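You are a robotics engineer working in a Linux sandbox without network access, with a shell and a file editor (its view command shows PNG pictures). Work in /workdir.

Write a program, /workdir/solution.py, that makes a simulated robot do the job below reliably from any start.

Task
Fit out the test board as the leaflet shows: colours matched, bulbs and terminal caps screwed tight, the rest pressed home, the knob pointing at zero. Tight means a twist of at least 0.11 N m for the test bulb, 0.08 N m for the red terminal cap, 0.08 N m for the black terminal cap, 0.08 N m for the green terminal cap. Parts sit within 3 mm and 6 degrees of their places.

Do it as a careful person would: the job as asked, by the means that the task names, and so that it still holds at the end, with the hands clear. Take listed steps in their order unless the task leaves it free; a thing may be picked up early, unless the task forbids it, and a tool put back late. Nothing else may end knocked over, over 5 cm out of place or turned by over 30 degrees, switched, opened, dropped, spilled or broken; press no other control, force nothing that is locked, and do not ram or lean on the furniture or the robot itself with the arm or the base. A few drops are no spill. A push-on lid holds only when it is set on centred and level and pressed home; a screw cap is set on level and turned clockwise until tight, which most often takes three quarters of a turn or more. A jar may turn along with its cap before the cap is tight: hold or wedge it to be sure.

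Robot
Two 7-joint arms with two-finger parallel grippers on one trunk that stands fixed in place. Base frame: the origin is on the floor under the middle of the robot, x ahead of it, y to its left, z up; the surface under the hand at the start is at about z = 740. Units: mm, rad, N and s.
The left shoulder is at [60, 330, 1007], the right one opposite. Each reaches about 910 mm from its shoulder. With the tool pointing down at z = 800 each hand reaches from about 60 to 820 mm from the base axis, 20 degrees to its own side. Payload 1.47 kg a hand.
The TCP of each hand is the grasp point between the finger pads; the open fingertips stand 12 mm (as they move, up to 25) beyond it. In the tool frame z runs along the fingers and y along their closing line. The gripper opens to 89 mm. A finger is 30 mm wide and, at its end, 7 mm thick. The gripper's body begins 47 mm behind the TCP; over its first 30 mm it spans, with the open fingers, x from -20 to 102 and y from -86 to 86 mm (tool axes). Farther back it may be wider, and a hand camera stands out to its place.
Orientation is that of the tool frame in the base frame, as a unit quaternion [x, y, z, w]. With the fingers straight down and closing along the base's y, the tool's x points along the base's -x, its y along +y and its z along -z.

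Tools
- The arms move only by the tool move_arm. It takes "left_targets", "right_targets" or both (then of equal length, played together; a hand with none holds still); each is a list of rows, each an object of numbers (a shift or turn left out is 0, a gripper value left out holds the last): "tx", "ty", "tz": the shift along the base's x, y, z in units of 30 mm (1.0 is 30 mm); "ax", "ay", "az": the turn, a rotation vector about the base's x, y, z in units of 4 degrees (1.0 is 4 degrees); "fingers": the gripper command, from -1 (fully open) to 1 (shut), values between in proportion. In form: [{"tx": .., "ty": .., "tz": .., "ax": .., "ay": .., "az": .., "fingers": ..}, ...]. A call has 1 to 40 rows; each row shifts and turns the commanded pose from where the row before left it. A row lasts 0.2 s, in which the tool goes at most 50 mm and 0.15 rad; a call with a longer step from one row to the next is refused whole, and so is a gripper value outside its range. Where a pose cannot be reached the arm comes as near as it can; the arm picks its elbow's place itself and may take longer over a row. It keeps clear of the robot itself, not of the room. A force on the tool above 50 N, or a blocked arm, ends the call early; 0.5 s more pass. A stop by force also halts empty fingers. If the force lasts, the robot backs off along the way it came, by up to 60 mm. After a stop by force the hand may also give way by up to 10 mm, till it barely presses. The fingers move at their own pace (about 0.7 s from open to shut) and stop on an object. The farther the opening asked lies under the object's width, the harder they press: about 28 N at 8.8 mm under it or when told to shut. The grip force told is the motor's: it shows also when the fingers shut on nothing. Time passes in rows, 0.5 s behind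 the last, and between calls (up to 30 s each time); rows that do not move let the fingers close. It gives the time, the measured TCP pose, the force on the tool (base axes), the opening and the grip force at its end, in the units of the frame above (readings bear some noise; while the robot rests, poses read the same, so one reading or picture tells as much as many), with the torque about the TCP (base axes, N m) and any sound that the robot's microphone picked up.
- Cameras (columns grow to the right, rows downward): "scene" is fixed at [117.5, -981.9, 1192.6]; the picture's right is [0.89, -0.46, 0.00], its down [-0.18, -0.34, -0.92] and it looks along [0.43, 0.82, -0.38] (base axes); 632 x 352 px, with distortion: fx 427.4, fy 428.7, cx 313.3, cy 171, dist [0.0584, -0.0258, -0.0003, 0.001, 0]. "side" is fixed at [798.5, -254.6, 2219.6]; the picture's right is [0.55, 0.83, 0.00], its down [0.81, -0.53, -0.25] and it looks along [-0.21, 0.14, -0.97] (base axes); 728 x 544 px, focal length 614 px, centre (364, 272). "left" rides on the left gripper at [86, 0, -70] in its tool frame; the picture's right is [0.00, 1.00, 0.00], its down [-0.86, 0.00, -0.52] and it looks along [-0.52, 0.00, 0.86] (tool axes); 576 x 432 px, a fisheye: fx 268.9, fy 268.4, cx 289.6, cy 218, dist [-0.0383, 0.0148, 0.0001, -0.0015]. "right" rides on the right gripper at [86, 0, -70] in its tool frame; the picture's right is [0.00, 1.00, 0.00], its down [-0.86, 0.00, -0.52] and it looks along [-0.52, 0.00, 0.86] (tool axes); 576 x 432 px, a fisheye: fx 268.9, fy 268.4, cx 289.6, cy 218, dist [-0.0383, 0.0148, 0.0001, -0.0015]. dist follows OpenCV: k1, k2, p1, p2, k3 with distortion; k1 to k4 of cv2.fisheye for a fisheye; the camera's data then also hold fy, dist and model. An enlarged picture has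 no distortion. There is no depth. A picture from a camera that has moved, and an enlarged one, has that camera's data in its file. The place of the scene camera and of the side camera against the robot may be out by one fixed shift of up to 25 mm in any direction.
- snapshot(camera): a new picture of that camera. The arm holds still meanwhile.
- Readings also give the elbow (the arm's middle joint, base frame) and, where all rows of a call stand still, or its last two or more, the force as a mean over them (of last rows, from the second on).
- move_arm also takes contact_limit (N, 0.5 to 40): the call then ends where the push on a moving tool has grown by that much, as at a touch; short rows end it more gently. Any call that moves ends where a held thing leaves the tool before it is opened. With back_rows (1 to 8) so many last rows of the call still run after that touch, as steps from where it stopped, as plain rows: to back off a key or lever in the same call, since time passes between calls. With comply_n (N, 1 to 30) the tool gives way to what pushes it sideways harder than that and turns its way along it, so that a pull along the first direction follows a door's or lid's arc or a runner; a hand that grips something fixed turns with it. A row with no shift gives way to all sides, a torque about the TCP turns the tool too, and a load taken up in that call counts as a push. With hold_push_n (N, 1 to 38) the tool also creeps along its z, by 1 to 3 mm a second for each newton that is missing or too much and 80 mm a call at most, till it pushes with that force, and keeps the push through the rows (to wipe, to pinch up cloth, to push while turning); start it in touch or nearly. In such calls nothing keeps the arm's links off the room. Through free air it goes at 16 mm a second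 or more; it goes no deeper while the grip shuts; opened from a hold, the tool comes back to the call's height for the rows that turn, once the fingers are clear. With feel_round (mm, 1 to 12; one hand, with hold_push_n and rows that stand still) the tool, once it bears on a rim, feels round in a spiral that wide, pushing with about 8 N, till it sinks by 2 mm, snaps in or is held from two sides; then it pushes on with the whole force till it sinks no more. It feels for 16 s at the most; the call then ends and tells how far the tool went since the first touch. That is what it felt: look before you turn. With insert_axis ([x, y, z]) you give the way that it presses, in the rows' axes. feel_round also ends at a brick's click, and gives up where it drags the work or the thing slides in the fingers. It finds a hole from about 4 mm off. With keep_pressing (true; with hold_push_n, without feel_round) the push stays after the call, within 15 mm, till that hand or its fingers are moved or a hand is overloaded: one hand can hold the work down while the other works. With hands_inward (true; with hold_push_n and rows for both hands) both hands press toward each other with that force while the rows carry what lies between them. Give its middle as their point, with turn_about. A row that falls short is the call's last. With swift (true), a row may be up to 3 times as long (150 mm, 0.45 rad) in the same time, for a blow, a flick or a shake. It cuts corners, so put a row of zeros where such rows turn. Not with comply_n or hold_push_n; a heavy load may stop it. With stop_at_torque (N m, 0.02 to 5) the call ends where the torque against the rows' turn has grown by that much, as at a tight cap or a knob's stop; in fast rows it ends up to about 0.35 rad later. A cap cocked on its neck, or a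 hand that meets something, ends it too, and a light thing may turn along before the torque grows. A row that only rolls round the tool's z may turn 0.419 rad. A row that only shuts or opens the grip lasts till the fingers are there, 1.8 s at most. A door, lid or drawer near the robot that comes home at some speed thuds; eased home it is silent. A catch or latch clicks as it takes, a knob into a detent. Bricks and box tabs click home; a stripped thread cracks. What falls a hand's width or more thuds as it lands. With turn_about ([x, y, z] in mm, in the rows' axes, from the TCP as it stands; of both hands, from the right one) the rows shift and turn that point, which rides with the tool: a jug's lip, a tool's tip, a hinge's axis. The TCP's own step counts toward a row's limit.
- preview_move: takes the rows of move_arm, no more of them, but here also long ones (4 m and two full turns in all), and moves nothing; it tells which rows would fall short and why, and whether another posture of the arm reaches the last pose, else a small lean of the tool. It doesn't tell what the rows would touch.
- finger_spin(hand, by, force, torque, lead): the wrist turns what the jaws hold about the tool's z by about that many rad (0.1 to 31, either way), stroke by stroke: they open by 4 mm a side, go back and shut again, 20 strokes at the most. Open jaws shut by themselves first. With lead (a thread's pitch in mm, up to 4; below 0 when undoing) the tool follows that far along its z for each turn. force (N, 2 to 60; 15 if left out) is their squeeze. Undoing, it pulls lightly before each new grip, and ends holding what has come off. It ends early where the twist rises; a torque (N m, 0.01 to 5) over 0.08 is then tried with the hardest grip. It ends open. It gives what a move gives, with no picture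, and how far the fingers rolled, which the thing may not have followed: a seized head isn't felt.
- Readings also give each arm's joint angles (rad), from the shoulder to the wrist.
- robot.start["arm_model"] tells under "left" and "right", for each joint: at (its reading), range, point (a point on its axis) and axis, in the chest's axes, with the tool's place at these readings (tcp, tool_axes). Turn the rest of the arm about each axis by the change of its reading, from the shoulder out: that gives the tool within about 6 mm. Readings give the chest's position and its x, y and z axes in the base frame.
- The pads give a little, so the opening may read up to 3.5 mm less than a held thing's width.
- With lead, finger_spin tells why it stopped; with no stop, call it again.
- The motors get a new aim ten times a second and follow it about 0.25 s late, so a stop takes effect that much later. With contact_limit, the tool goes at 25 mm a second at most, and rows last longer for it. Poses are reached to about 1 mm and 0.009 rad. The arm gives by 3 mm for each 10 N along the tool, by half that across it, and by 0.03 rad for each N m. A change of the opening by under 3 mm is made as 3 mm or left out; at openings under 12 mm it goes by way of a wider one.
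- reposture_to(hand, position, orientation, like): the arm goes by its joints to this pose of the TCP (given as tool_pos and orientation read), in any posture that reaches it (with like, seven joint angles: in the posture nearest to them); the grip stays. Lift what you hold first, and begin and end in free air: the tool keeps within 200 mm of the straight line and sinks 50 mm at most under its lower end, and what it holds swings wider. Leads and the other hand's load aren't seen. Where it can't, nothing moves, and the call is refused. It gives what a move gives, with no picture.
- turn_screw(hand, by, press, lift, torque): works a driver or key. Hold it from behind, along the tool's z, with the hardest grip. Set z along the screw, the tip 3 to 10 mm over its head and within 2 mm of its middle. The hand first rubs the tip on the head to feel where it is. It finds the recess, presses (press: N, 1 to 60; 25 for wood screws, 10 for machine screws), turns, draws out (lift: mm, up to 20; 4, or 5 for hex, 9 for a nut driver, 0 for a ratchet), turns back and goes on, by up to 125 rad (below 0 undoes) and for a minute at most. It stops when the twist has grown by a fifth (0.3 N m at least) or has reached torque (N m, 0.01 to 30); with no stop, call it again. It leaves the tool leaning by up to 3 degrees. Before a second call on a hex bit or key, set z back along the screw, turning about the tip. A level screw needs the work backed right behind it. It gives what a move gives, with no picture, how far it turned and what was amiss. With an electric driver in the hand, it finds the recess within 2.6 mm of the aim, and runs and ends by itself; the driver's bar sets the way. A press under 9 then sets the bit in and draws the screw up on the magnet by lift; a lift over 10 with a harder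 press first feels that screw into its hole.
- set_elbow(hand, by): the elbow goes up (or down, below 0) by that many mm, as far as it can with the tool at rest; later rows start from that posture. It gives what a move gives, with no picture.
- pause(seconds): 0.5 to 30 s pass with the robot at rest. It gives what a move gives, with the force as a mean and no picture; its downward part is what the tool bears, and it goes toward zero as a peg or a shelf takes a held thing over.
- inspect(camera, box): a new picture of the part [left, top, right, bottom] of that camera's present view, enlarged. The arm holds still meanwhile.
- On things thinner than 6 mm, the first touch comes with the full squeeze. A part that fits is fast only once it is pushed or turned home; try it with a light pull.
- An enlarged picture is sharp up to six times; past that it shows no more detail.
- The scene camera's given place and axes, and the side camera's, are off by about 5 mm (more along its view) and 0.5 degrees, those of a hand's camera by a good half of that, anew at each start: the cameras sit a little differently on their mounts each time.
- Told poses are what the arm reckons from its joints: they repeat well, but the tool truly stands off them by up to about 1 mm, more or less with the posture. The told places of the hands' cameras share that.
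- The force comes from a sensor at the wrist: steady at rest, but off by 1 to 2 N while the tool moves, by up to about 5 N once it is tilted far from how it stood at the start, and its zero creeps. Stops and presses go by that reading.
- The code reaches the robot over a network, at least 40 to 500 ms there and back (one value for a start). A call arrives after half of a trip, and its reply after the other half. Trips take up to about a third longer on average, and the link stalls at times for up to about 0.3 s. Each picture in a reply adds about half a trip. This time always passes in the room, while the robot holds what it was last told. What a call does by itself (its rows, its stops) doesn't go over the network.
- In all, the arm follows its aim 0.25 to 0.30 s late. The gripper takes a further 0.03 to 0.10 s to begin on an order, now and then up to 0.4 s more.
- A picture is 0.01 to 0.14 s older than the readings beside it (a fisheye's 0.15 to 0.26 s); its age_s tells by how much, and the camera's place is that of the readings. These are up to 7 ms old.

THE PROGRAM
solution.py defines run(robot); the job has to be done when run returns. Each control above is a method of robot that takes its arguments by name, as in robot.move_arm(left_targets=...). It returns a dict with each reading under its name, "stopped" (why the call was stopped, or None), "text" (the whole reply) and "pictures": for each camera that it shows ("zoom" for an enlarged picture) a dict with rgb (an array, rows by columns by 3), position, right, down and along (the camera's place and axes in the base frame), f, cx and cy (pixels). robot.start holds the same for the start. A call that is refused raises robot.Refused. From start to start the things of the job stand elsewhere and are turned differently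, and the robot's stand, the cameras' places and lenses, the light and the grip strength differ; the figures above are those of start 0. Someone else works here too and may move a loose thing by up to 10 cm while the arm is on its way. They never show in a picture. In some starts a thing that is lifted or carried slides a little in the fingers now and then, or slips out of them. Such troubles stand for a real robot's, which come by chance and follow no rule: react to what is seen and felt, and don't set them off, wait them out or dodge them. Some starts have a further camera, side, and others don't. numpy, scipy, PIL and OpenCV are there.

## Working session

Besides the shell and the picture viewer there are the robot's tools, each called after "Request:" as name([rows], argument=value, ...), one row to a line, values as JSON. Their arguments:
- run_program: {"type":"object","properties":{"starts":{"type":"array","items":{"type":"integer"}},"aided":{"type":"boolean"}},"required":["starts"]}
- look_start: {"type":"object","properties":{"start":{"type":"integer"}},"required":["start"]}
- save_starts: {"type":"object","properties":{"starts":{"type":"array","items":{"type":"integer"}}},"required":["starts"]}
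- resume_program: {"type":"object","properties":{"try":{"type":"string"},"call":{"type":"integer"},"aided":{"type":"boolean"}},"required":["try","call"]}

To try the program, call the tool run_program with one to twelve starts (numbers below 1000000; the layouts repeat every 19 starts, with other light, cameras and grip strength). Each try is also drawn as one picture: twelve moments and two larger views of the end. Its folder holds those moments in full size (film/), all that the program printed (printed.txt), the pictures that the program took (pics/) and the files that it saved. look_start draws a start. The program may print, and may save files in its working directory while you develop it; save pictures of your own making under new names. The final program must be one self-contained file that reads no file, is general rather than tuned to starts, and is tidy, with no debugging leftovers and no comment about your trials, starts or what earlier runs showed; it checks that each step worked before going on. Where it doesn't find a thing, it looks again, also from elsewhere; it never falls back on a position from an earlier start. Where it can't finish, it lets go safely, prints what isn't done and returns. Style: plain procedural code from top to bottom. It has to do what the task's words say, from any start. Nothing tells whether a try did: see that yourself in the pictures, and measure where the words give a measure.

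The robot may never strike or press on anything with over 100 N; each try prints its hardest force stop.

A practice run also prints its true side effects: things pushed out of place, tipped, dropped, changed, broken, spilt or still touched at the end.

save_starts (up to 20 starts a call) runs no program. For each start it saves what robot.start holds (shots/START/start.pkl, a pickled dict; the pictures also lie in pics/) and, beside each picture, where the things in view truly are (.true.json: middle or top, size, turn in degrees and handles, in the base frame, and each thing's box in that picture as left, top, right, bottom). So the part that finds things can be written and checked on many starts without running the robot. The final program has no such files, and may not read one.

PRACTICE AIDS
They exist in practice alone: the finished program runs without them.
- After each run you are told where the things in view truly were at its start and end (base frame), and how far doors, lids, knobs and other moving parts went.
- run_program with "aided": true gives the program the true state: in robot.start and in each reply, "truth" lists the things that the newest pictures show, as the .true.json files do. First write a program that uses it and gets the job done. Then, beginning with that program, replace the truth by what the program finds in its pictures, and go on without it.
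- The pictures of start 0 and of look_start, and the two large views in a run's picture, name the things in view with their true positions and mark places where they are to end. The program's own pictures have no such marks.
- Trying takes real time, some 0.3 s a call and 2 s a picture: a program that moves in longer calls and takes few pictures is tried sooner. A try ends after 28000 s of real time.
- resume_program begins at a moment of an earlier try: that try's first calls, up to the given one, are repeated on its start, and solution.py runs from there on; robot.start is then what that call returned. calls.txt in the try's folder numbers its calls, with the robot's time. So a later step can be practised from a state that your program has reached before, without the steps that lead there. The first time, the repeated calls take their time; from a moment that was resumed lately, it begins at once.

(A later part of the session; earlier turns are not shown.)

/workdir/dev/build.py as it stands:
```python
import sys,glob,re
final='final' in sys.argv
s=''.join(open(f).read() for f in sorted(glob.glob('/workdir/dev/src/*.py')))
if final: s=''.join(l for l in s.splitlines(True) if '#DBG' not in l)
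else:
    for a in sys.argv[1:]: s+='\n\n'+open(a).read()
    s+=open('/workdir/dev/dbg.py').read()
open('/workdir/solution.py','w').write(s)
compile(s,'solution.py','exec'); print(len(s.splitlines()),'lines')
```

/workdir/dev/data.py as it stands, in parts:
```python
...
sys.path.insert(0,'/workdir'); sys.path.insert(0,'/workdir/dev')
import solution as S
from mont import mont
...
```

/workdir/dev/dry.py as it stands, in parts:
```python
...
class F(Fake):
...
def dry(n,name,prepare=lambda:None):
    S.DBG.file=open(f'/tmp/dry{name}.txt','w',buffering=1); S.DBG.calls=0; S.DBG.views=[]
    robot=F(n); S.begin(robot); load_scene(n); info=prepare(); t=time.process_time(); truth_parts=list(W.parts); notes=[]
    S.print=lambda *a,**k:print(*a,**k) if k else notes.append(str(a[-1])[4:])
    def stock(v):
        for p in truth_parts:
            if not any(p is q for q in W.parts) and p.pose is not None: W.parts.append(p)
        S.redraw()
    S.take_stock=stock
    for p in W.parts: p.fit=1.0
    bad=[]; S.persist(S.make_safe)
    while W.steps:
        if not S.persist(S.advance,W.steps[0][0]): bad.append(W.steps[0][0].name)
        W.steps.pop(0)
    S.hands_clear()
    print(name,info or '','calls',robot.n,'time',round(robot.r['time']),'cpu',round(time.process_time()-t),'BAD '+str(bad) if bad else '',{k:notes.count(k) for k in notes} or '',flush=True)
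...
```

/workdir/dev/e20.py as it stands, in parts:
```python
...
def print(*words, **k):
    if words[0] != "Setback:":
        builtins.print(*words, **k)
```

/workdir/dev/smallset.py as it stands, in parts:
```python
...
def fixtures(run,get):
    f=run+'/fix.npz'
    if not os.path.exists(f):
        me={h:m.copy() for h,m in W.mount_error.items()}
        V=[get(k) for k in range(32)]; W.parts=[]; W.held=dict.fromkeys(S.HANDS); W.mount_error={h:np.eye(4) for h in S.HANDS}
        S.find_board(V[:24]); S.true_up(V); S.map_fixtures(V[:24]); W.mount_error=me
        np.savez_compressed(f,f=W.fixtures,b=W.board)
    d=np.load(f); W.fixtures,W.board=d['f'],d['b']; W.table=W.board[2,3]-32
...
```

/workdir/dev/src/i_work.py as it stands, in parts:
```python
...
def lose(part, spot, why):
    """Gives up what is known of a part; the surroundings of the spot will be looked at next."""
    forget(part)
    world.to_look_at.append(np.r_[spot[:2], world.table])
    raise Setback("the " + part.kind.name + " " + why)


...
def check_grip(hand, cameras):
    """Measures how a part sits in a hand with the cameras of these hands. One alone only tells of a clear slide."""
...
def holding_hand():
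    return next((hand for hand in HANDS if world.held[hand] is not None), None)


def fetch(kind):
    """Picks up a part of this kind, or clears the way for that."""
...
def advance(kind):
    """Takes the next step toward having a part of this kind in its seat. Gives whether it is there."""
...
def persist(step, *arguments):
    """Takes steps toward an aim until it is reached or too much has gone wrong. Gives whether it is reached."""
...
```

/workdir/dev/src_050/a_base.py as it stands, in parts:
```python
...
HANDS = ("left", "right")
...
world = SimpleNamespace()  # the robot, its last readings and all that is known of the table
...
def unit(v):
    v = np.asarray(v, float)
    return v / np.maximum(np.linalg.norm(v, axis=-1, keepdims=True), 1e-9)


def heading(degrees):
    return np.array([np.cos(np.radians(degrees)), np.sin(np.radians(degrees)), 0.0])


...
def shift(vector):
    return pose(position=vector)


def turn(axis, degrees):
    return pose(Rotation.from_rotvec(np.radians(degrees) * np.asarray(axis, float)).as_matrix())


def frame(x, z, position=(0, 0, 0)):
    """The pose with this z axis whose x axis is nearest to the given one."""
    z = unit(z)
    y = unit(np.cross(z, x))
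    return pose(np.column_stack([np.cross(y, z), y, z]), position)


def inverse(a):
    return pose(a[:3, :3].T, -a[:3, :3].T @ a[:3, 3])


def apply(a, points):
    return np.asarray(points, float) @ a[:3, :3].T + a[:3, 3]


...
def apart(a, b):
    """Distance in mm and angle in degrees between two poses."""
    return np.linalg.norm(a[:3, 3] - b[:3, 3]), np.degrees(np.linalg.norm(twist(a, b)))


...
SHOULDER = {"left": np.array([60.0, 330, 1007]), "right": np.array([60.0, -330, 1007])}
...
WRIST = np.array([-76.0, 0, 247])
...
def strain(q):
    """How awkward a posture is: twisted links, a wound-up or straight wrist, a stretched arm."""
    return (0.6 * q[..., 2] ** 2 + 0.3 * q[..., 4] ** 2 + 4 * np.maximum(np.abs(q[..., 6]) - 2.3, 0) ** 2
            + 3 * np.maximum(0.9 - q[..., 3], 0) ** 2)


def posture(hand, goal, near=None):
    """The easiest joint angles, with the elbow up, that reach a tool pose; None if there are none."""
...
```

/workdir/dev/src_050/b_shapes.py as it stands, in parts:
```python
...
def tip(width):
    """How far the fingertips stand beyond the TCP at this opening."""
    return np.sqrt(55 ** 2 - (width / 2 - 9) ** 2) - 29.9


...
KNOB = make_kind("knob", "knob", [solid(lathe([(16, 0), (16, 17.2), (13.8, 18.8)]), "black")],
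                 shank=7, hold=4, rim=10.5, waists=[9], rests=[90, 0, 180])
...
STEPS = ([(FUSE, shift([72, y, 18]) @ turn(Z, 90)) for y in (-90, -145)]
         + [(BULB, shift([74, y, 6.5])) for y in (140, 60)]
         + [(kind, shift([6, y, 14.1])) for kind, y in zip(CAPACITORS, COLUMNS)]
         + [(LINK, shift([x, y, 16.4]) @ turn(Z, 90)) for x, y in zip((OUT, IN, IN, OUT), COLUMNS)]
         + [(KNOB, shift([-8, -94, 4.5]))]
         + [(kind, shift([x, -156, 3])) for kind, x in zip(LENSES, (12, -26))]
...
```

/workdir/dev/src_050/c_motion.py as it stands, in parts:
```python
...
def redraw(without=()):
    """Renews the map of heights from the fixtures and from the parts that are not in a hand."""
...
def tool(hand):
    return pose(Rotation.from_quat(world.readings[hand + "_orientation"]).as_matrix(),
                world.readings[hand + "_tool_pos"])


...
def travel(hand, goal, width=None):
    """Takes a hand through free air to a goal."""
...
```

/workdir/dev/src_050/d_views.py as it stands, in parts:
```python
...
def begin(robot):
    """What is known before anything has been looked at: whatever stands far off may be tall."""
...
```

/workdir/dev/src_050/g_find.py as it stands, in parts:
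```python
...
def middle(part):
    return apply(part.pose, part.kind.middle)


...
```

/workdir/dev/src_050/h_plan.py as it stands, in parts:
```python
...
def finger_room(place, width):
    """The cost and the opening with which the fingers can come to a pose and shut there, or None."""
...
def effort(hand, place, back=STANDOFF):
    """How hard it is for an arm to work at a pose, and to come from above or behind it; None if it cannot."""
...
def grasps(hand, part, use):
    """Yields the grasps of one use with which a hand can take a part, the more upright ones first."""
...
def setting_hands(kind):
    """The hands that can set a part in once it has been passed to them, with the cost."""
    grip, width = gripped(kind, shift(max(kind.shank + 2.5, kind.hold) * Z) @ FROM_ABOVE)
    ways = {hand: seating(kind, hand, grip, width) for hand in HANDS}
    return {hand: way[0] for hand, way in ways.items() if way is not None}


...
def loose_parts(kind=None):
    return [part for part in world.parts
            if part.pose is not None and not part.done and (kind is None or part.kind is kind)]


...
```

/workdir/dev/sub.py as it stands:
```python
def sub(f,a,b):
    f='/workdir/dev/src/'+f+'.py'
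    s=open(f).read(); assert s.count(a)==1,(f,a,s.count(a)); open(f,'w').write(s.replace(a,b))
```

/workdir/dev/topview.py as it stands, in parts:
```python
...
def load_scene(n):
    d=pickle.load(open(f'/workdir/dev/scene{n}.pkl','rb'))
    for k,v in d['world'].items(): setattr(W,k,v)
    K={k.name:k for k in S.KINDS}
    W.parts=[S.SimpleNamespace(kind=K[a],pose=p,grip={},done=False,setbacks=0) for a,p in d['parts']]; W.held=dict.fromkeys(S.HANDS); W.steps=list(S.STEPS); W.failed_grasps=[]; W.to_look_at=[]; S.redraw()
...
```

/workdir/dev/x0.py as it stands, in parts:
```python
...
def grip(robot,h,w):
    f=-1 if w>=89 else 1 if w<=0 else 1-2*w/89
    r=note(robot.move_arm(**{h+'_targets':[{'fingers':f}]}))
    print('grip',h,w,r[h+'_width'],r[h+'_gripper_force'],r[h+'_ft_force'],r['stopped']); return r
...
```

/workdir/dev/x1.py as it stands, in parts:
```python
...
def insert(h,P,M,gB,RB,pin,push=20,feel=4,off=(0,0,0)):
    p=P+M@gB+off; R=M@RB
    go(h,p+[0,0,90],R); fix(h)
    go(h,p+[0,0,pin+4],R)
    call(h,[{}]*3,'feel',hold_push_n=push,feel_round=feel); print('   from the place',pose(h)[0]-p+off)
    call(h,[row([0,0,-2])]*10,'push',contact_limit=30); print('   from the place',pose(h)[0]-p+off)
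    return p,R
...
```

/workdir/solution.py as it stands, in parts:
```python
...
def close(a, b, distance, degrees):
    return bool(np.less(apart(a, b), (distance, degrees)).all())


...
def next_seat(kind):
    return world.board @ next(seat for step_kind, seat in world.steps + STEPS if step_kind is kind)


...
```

View /workdir/pics/a.png

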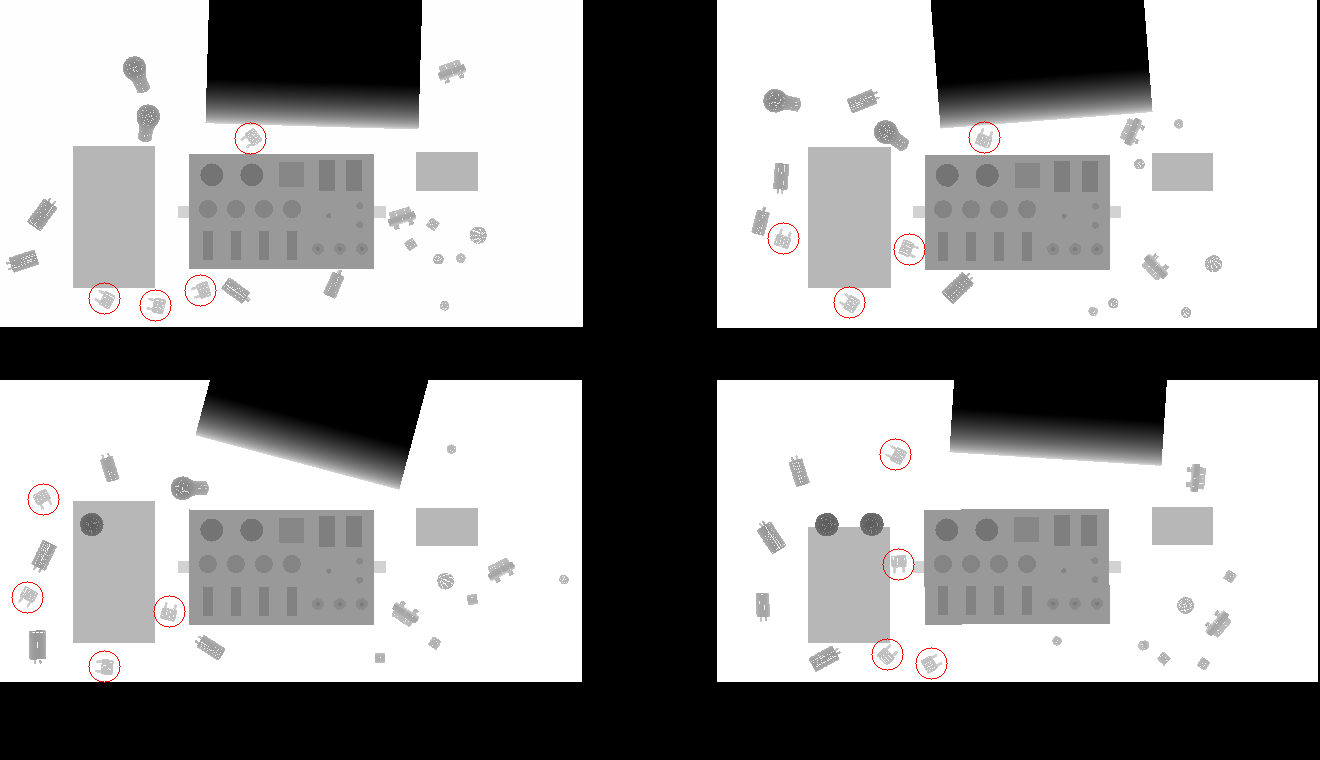

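```bash
cd /workdir && sed -n 75,170p dev/src/a_base.py; python3 - <<'EOF'
import sys; sys.path.insert(0,'/workdir/dev')
from synth import *
S.begin(F(0)); load_scene(0)
for z in (800,815,830,850,880):
    out=[]
    for tilt in (0,2,4,8):
        best=0
        for r in range(660,780,2):
            P=S.frame(S.heading(-27),-S.Z,S.SHOULDER['left']*[1,1,0]+r*S.heading(-27)+z*S.Z)@S.turn(S.Y,tilt)
            q=S.posture('left',P)
            if q is not None: best=(r,round(S.strain(q),2),round(q[3],2))
        out.append(best)
    print(z,out)
for x in (575,625,675):
  for y in (-155,-105,-55,-5,45,95,145):
    load_scene(0); d=np.r_[[x,y]-W.board[:2,3],0]; W.board=S.shift(d)@W.board; W.parts=[]
    W.fixtures=cv2.warpAffine(W.fixtures,np.float32([[1,0,d[1]/2],[0,1,d[0]/2]]),W.fixtures.shape[::-1],flags=cv2.INTER_NEAREST,borderMode=cv2.BORDER_REPLICATE); S.redraw(); bad=[]
    while W.steps:
        k,seat=W.steps[0]
        if not S.setting_hands(k): bad.append((k.name,round(min(np.linalg.norm((W.board@seat)[:2,3]-S.SHOULDER[h][:2]) for h in S.HANDS))))
        W.parts.append(S.SimpleNamespace(kind=k,pose=W.board@seat)); S.redraw(); W.steps.pop(0)
    print(x,y,bad)
EOF
```

```text
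def twist(a, b):
    """The rotation vector that turns pose a into pose b."""
    return Rotation.from_matrix(b[:3, :3] @ a[:3, :3].T).as_rotvec()


def apart(a, b):
    """Distance in mm and angle in degrees between two poses."""
    return np.linalg.norm(a[:3, 3] - b[:3, 3]), np.degrees(np.linalg.norm(twist(a, b)))


def close(a, b, distance, degrees):
    return bool(np.less(apart(a, b), (distance, degrees)).all())


# ---------------------------------------------------------------- the arms

SHOULDER = {"left": np.array([60.0, 330, 1007]), "right": np.array([60.0, -330, 1007])}
UPPER_ARM = np.array([52.5, 0, 293])
FOREARM = np.array([-77.5, 0, 342.5])
WRIST = np.array([-76.0, 0, 247])
JOINT_RANGE = np.array([[-2.95, 2.95], [-1.92, 1.95], [-2.95, 2.95], [0.2, 2.9],
                        [-2.95, 2.95], [-1.55, 3.0], [-2.95, 2.95]])
FLANGE_TO_TOOL = np.diag([-1.0, -1, 1])


def rotations(axis, angles):
    angles = np.asarray(angles, float)
    result = np.zeros(angles.shape + (3, 3))
    i, j = (axis + 1) % 3, (axis + 2) % 3
    result[..., axis, axis] = 1
    result[..., i, i] = result[..., j, j] = np.cos(angles)
    result[..., j, i], result[..., i, j] = np.sin(angles), -np.sin(angles)
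    return result


def elbow_and_wrist(hand, q):
    sign = -SIDE[hand]
    upper = rotations(2, sign * q[..., 0]) @ rotations(1, q[..., 1]) @ rotations(2, sign * q[..., 2])
    elbow = SHOULDER[hand] + upper @ UPPER_ARM
    return elbow, elbow + upper @ rotations(1, q[..., 3]) @ FOREARM


def tool_at(hand, q):
    links = [rotations(1, angle) if k % 2 else rotations(2, -SIDE[hand] * angle) for k, angle in enumerate(q)]
    link6 = np.linalg.multi_dot(links[:6])
    return pose(link6 @ links[6] @ FLANGE_TO_TOOL, elbow_and_wrist(hand, q)[1] + link6 @ WRIST)


def wrap(angle):
    return (angle + np.pi) % (2 * np.pi) - np.pi


def postures(hand, goal):
    """All joint angles that reach a tool pose, sampled along the last joint."""
    sign = -SIDE[hand]
    q7 = np.arange(-2.8, 2.8, 0.025)
    link6 = goal[:3, :3] @ FLANGE_TO_TOOL @ rotations(2, -sign * q7)
    reach = goal[:3, 3] - link6 @ WRIST - SHOULDER[hand]
    upper, fore = np.linalg.norm(UPPER_ARM), np.linalg.norm(FOREARM)
    cosine = ((reach ** 2).sum(1) - upper ** 2 - fore ** 2) / (2 * upper * fore)
    q4 = np.arccos(np.clip(cosine, -1, 1)) + np.arctan2(*UPPER_ARM[::2]) - np.arctan2(*FOREARM[::2])
    in4 = rotations(1, -q4) @ UPPER_ARM + FOREARM
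    in6 = np.einsum("nji,nj->ni", link6, reach)
    sine = -in6[:, 1] / in4[:, 0]
    possible = (np.abs(cosine) < 0.98) & (np.abs(sine) < 1)
    q7, q4, in4, in6, sine, link6 = (a[possible] for a in (q7, q4, in4, in6, sine, link6))
    found = []
    for q5 in (np.arcsin(sine), wrap(np.pi - np.arcsin(sine))):
        q6 = wrap(np.arctan2(in4[:, 0] * np.cos(q5), in4[:, 2]) - np.arctan2(in6[:, 0], in6[:, 2]))
        link3 = link6 @ rotations(1, -q6) @ rotations(2, -q5) @ rotations(1, -q4)
        for way in (1, -1):
            q1 = np.arctan2(way * link3[:, 1, 2], way * link3[:, 0, 2])
            q2 = way * np.arccos(np.clip(link3[:, 2, 2], -1, 1))
            q3 = np.arctan2(way * link3[:, 2, 1], -way * link3[:, 2, 0])
            found.append(np.column_stack([sign * q1, q2, sign * q3, q4, sign * q5, q6, q7]))
    q = np.vstack(found)
    return q[((q > JOINT_RANGE[:, 0]) & (q < JOINT_RANGE[:, 1])).all(1)]


def strain(q):
    """How awkward a posture is: twisted links, a wound-up or straight wrist, a stretched arm."""
    return (0.6 * q[..., 2] ** 2 + 0.3 * q[..., 4] ** 2 + 4 * np.maximum(np.abs(q[..., 6]) - 2.3, 0) ** 2
            + 3 * np.maximum(0.9 - q[..., 3], 0) ** 2)


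def posture(hand, goal, near=None):
    """The easiest joint angles, with the elbow up, that reach a tool pose; None if there are none."""
    if np.linalg.norm(apply(goal, -WRIST[2] * Z) - SHOULDER[hand]) > 725:
        return None
    q = postures(hand, goal)
    if near is not None:
        q = q[np.abs(q[:, 6] - near[6]) < 1.5]
    if not len(q):
        return None
    cost = strain(q) - elbow_and_wrist(hand, q)[0][:, 2] / 150
    return q[cost.argmin()] if strain(q[cost.argmin()]) < 2.2 else None
800 [(720, np.float64(0.25), np.float64(0.61)), (728, np.float64(0.22), np.float64(0.63)), (736, np.float64(0.19), np.float64(0.65)), (754, np.float64(0.24), np.float64(0.62))]
815 [(718, np.float64(0.21), np.float64(0.64)), (728, np.float64(0.27), np.float64(0.6)), (736, np.float64(0.23), np.float64(0.62)), (752, np.float64(0.19), np.float64(0.65))]
830 [(716, np.float64(0.19), np.float64(0.65)), (726, np.float64(0.24), np.float64(0.62)), (734, np.float64(0.2), np.float64(0.64)), (752, np.float64(0.23), np.float64(0.62))]
850 [(714, np.float64(0.21), np.float64(0.64)), (724, np.float64(0.26), np.float64(0.61)), (732, np.float64(0.21), np.float64(0.63)), (750, np.float64(0.24), np.float64(0.62))]
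880 [(710, np.float64(0.25), np.float64(0.61)), (718, np.float64(0.2), np.float64(0.64)), (728, np.float64(0.24), np.float64(0.61)), (746, np.float64(0.25), np.float64(0.61))]
575 -155 []
575 -105 []
575 -55 []
575 -5 []
575 45 []
575 95 []
575 145 []
625 -155 [('bulb', 712)]
625 -105 []
625 -55 [('bulb', 717)]
625 -5 []
625 45 []
625 95 [('fuse', 715)]
625 145 [('fuse', 717)]
675 -155 [('bulb', 758), ('bulb', 728)]
675 -105 [('bulb', 749), ('bulb', 746)]
675 -55 [('bulb', 731), ('bulb', 762)]
675 -5 [('fuse', 726), ('bulb', 716), ('bulb', 742)]
675 45 [('fuse', 744), ('fuse', 725), ('bulb', 725)]
675 95 [('fuse', 760), ('fuse', 742), ('bulb', 711)]
675 145 [('fuse', 740), ('fuse', 762)]
```

```bash
cd /workdir && python3 - <<'EOF'
import sys; sys.path.insert(0,'/workdir/dev')
from sub import sub
sub('c_motion','''def redraw(without=()):
    """Renews the map of heights from the fixtures and from the parts that are not in a hand."""
    tops = world.fixtures.copy()
    for part in world.parts:''','''def redraw(without=(), imagined=()):
    """Renews the map of heights from the fixtures and from the parts that are not in a hand."""
    tops = world.fixtures.copy()
    for part in [*world.parts, *imagined]:''')
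sub('h_plan','''def choose_grasp(kind):
    """The grasp that leads on to a part of this kind, or None. One that is loose on the board comes first."""
    parts = loose_parts(kind)
''','''def walled_in(part):
    """Whether no hand could grip a part where it lies once the board is fitted out."""
    redraw(world.parts, [SimpleNamespace(kind=kind, pose=world.board @ seat) for kind, seat in STEPS])
    within_reach = any(any(grasps(hand, part, use)) for use in ("carry", "side", "axial") for hand in HANDS)
    redraw()
    return not within_reach


def choose_grasp(parts):
    """The grasp that leads on to one of these like parts, or None. One that is loose on the board comes first."""
''')
sub('i_work','''def fetch(kind):
    """Picks up a part of this kind, or clears the way for that."""
    grasp = choose_grasp(kind)
    if grasp is None:
        part = loose_parts(kind)[0]
        lose(part, middle(part), "cannot be reached")''','''def fetch(parts):
    """Picks up one of these like parts, or clears the way for that."""
    grasp = choose_grasp(parts)
    if grasp is None:
        lose(parts[0], middle(parts[0]), "cannot be reached")''')
sub('i_work','''        fetch(kind)
''','''        fetch(loose_parts(kind))
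''')
sub('i_work','''        fetch(standing[0].kind)
    return not standing
''','''        fetch(standing[:1])
    return not standing


def bring_out():
    """Takes the next step toward having no part lie where others will wall it in. Gives whether none does."""
    if holding_hand() or world.to_look_at or world.survey_due:
        return advance(None)
    part = next(filter(walled_in, loose_parts()), None)
    if part is not None:
        fetch([part])
    return part is None
''')
sub('i_work','''    persist(make_safe)
''','''    persist(make_safe)
    persist(bring_out)
''')
# lean at the limit of reach
sub('h_plan','''def seating(kind, hand, grip, width):''','''def leaning(hand, spot):
    """The slight turn about a spot that an arm needs to reach it from above; none unless it lies very far out."""
    outward = (spot - SHOULDER[hand]) * [1, 1, 0]
    lean = np.degrees((np.linalg.norm(outward) - UPRIGHT_REACH) / (WRIST[2] + 40))
    return shift(spot) @ turn(unit(np.cross(outward, Z)), np.clip(lean, 0, 3.5)) @ shift(-spot)


def seating(kind, hand, grip, width):''')
sub('h_plan','''        place = seat @ inverse(grip)
        room, work = finger_room(place, width), effort(hand, place, 48)
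        if room is not None and work is not None:
            options.append((room[0] + work, seat))''','''        lean = leaning(hand, seat[:3, 3])
        place = lean @ seat @ inverse(grip)
        room, work = finger_room(place, width), effort(hand, place, 48)
        if room is not None and work is not None:
            options.append((room[0] + work + 50 * apart(lean @ seat, seat)[1], seat))''')
sub('h_plan','''STANDOFF = 65.0
''','''STANDOFF = 65.0
UPRIGHT_REACH = 705.0  # from the shoulder, with the fingers straight down
''')
EOF
sed -n 1,74p dev/src/a_base.py | grep -n "def turn" -A4; sed -i 's/bad=\[\]; S.persist(S.make_safe)/bad=[]; S.persist(S.make_safe); S.persist(S.bring_out)/' dev/dry.py; grep -n "choose_grasp\|fetch(" dev/*.py | grep -v final_ | head
```

```text
56:def turn(axis, degrees):
57-    return pose(Rotation.from_rotvec(np.radians(degrees) * np.asarray(axis, float)).as_matrix())
58-
59-
60-def frame(x, z, position=(0, 0, 0)):
dev/e5.py:10:            grasp = choose_grasp(kind)
dev/evalplan.py:12:            g=S.choose_grasp(kind)
```

```bash
cd /workdir && python3 - <<'EOF'
import sys; sys.path.insert(0,'/workdir/dev')
from sub import sub
sub('h_plan','''def seating(kind, hand, grip, width):''','''def at_seat(hand, grip, seat):
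    """The tool pose in which a hand holds a part so gripped in its seat."""
    return leaning(hand, seat[:3, 3]) @ seat @ inverse(grip)


def seating(kind, hand, grip, width):''')
sub('h_plan','''        lean = leaning(hand, seat[:3, 3])
        place = lean @ seat @ inverse(grip)
''','''        place = at_seat(hand, grip, seat)
''')
sub('h_plan','''50 * apart(lean @ seat, seat)[1]''','''50 * apart(place @ grip, seat)[1]''')
sub('i_work','''    kind, place = part.kind, seat @ inverse(part.grip[hand])
''','''    kind, place = part.kind, at_seat(hand, part.grip[hand], seat)
''')
sub('i_work','''def touch_top(hand, kind, seat):''','''def downward(hand, spot):
    """The tool pose at a spot with the fingers down, rolled as the hand is now."""
    return leaning(hand, spot) @ frame(tool(hand)[:3, 0], -Z, spot)


def touch_top(hand, kind, seat):''')
sub('i_work','''    on_top = frame(tool(hand)[:3, 0], -Z, seat[:3, 3] + (kind.top + tip(0) + 0.4) * Z)''','''    on_top = downward(hand, seat[:3, 3] + (kind.top + tip(0) + 0.4) * Z)''')
sub('i_work','''        place = frame(tool(hand)[:3, 0], -Z, apply(seat, (KNOB.hold + tip(32)) * Z))''','''        place = downward(hand, apply(seat, (KNOB.hold + tip(32)) * Z))''')
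sub('i_work','''    travel(hand, shift(45 * Z) @ seat @ inverse(part.grip[hand]))
    check_grip(hand, [hand])
    room = finger_room(seat @ inverse(part.grip[hand]), part.width)''','''    travel(hand, shift(45 * Z) @ at_seat(hand, part.grip[hand], seat))
    check_grip(hand, [hand])
    room = finger_room(at_seat(hand, part.grip[hand], seat), part.width)''')
sub('i_work','''    on_axis = frame(tool(hand)[:3, 0], -Z, [*(tool(hand) @ part.grip[hand])[:2, 3], tool(hand)[2, 3]])''','''    on_axis = downward(hand, np.r_[(tool(hand) @ part.grip[hand])[:2, 3], tool(hand)[2, 3]])''')
sub('i_work','''    downward = unit(-place[2, :3] * [1, 0, 1] + 0.01 * Z)
    axes = frame(np.cross(Y, downward), downward, pivot * [1, 0, 1])''','''    down = unit(-place[2, :3] * [1, 0, 1] + 0.01 * Z)
    axes = frame(np.cross(Y, down), down, pivot * [1, 0, 1])''')
EOF
python3 dev/build.py; export OMP_NUM_THREADS=1; (timeout 560 python3 dev/synth.py 2 8 18 > /tmp/s1.txt 2>&1 &  timeout 560 python3 dev/synth.py 5 13 14 > /tmp/s2.txt 2>&1; wait); cat /tmp/s1.txt /tmp/s2.txt | cut -c1-260 | tail -30; grep -B8 SETBACK /tmp/drys14.txt | cut -c1-170 | head -24
```

```text
2512 lines
s2 [625.0, -55.0] calls 434 time 1123 cpu 36  {'link had to be dragged free': 2}
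s8 [575.0, -55.0] calls 384 time 976 cpu 24  
s18 [625.0, -55.0] calls 389 time 996 cpu 25  {'link had to be dragged free': 1}
s5 [575.0, 95.0] calls 418 time 1074 cpu 26  {'link had to be dragged free': 1}
s13 [625.0, 95.0] calls 418 time 1090 cpu 90  {'orange lens had to be dragged free': 1}
s14 [425.0, 95.0] calls 416 time 1087 cpu 22  {'left hand did not get there': 2}
[310 587] PUT link left [270.33 222.5  745.78] z [ 0.75  0.43 -0.5 ]
[311 589] swing left [ 241.55  310.48 1039.78] dq [ 0.74 -0.3   0.48  0.03 -0.49 -0.16  2.15]
[312 593] swing left [ 249.42  210.42 1039.78] dq [ 0.57 -0.46  0.61  0.45 -0.43 -0.44  2.07]
[313 596] swing left [ 249.42  210.42 1039.78] dq [0. 0. 0. 0. 0. 0. 0.]
[314 600] swing left [ 249.42  210.42 1039.78] dq [0. 0. 0. 0. 0. 0. 0.]
[315 603] swing left [ 249.42  210.42 1039.78] dq [0. 0. 0. 0. 0. 0. 0.]
[316 607] swing left [ 249.42  210.42 1039.78] dq [0. 0. 0. 0. 0. 0. 0.]
[317 610] swing left [ 249.42  210.42 1039.78] dq [0. 0. 0. 0. 0. 0. 0.]
[318 614] SETBACK the left hand did not get there 
--
[319 614] swing left [ 249.42  196.42 1039.78] dq [-0.12 -0.01  0.09 -0.03  0.08 -0.06 -0.05]
[320 617] swing left [ 249.42  196.42 1039.78] dq [0. 0. 0. 0. 0. 0. 0.]
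[321 621] swing left [ 249.42  196.42 1039.78] dq [0. 0. 0. 0. 0. 0. 0.]
[322 624] swing left [ 249.42  196.42 1039.78] dq [0. 0. 0. 0. 0. 0. 0.]
[323 628] swing left [ 249.42  196.42 1039.78] dq [0. 0. 0. 0. 0. 0. 0.]
[324 631] swing left [ 249.42  196.42 1039.78] dq [0. 0. 0. 0. 0. 0. 0.]
[325 635] swing left [ 249.42  196.42 1039.78] dq [0. 0. 0. 0. 0. 0. 0.]
[326 638] swing left [ 249.42  196.42 1039.78] dq [0. 0. 0. 0. 0. 0. 0.]
[327 642] SETBACK the left hand did not get there 
```

```bash
cd /workdir && python3 - <<'EOF'
import sys; sys.path.insert(0,'/workdir/dev')
from sub import sub
sub('c_motion','''            return stops[0] if up is here else (up[0], None)
''','''            if close(here[0], stops[-1][0], 5, 3) and np.abs(here[1] - stops[-1][1]).max() < 0.7:
                return goal, None
            return stops[0] if up is here else (up[0], None)
''')
EOF
cat > dev/e21.py <<'EOF'
plain_setting_hands = setting_hands


def setting_hands(kind):
    hands = plain_setting_hands(kind)
    far = {h: 0 for h in hands if np.linalg.norm(next_seat(kind)[:2, 3] - SHOULDER[h][:2]) > 703}
    return far if far and kind.family in ("fuse", "bulb") else hands
EOF
python3 dev/build.py dev/e21.py; export OMP_NUM_THREADS=1; (python3 dev/synth.py 14 & python3 dev/dry.py 5 11; wait); grep -h "SET [fb][u]" /tmp/dry5.txt /tmp/dry11.txt; mkdir -p /tmp/frozen && python3 dev/build.py && cp solution.py /tmp/frozen/solution.py && python3 dev/build.py dev/e21.py && sed -i "s#^import solution as S#import os\nif os.environ.get('FROZEN'): sys.path.insert(0,'/tmp/frozen')\nimport solution as S#" dev/data.py && (FROZEN=1 nohup nice -n 19 python3 dev/synth.py $(seq 20 140) > /tmp/s1.txt 2>&1 &)
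```

```text
2523 lines
fake: unreachable left [249.42 210.42 903.45]
fake: unreachable left [249.42 210.42 903.45]
fake: unreachable left [249.42 210.42 903.45]
fake: unreachable left [249.42 210.42 903.45]
fake: unreachable left [249.42 210.42 903.45]
fake: unreachable left [249.42 210.42 903.45]
fake: unreachable left [249.42 210.42 903.45]
fake: unreachable left [249.42 210.42 903.45]
fake: unreachable left [249.42 196.42 876.19]
fake: unreachable left [249.42 196.42 876.19]
fake: unreachable left [249.42 196.42 876.19]
fake: unreachable left [249.42 196.42 876.19]
fake: unreachable left [249.42 196.42 876.19]
fake: unreachable left [249.42 196.42 876.19]
s14 [425.0, 95.0] calls 413 time 1069 cpu 22  {'left hand did not get there': 2}
5  calls 347 time 873 cpu 27  
11  calls 370 time 943 cpu 74  
[16 31] SET fuse right [597.26 -94.68 789.66] cost 0.23
[42 82] SET fuse left [ 597.3  -149.68  789.66] cost 153.49
[81 155] SET bulb right [599.08 135.32 778.16] cost 72.20
[122 233] SET bulb right [599.14  55.32 778.16] cost 0.14
[16 31] SET fuse left [646.94 -94.78 789.91] cost 176.21
[55 109] SET fuse right [ 647.   -149.78  789.91] cost 0.26
[92 180] SET bulb left [648.69 135.22 778.41] cost 0.04
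[131 254] SET bulb right [648.77  55.22 778.41] cost 0.98
2514 lines
2523 lines
```

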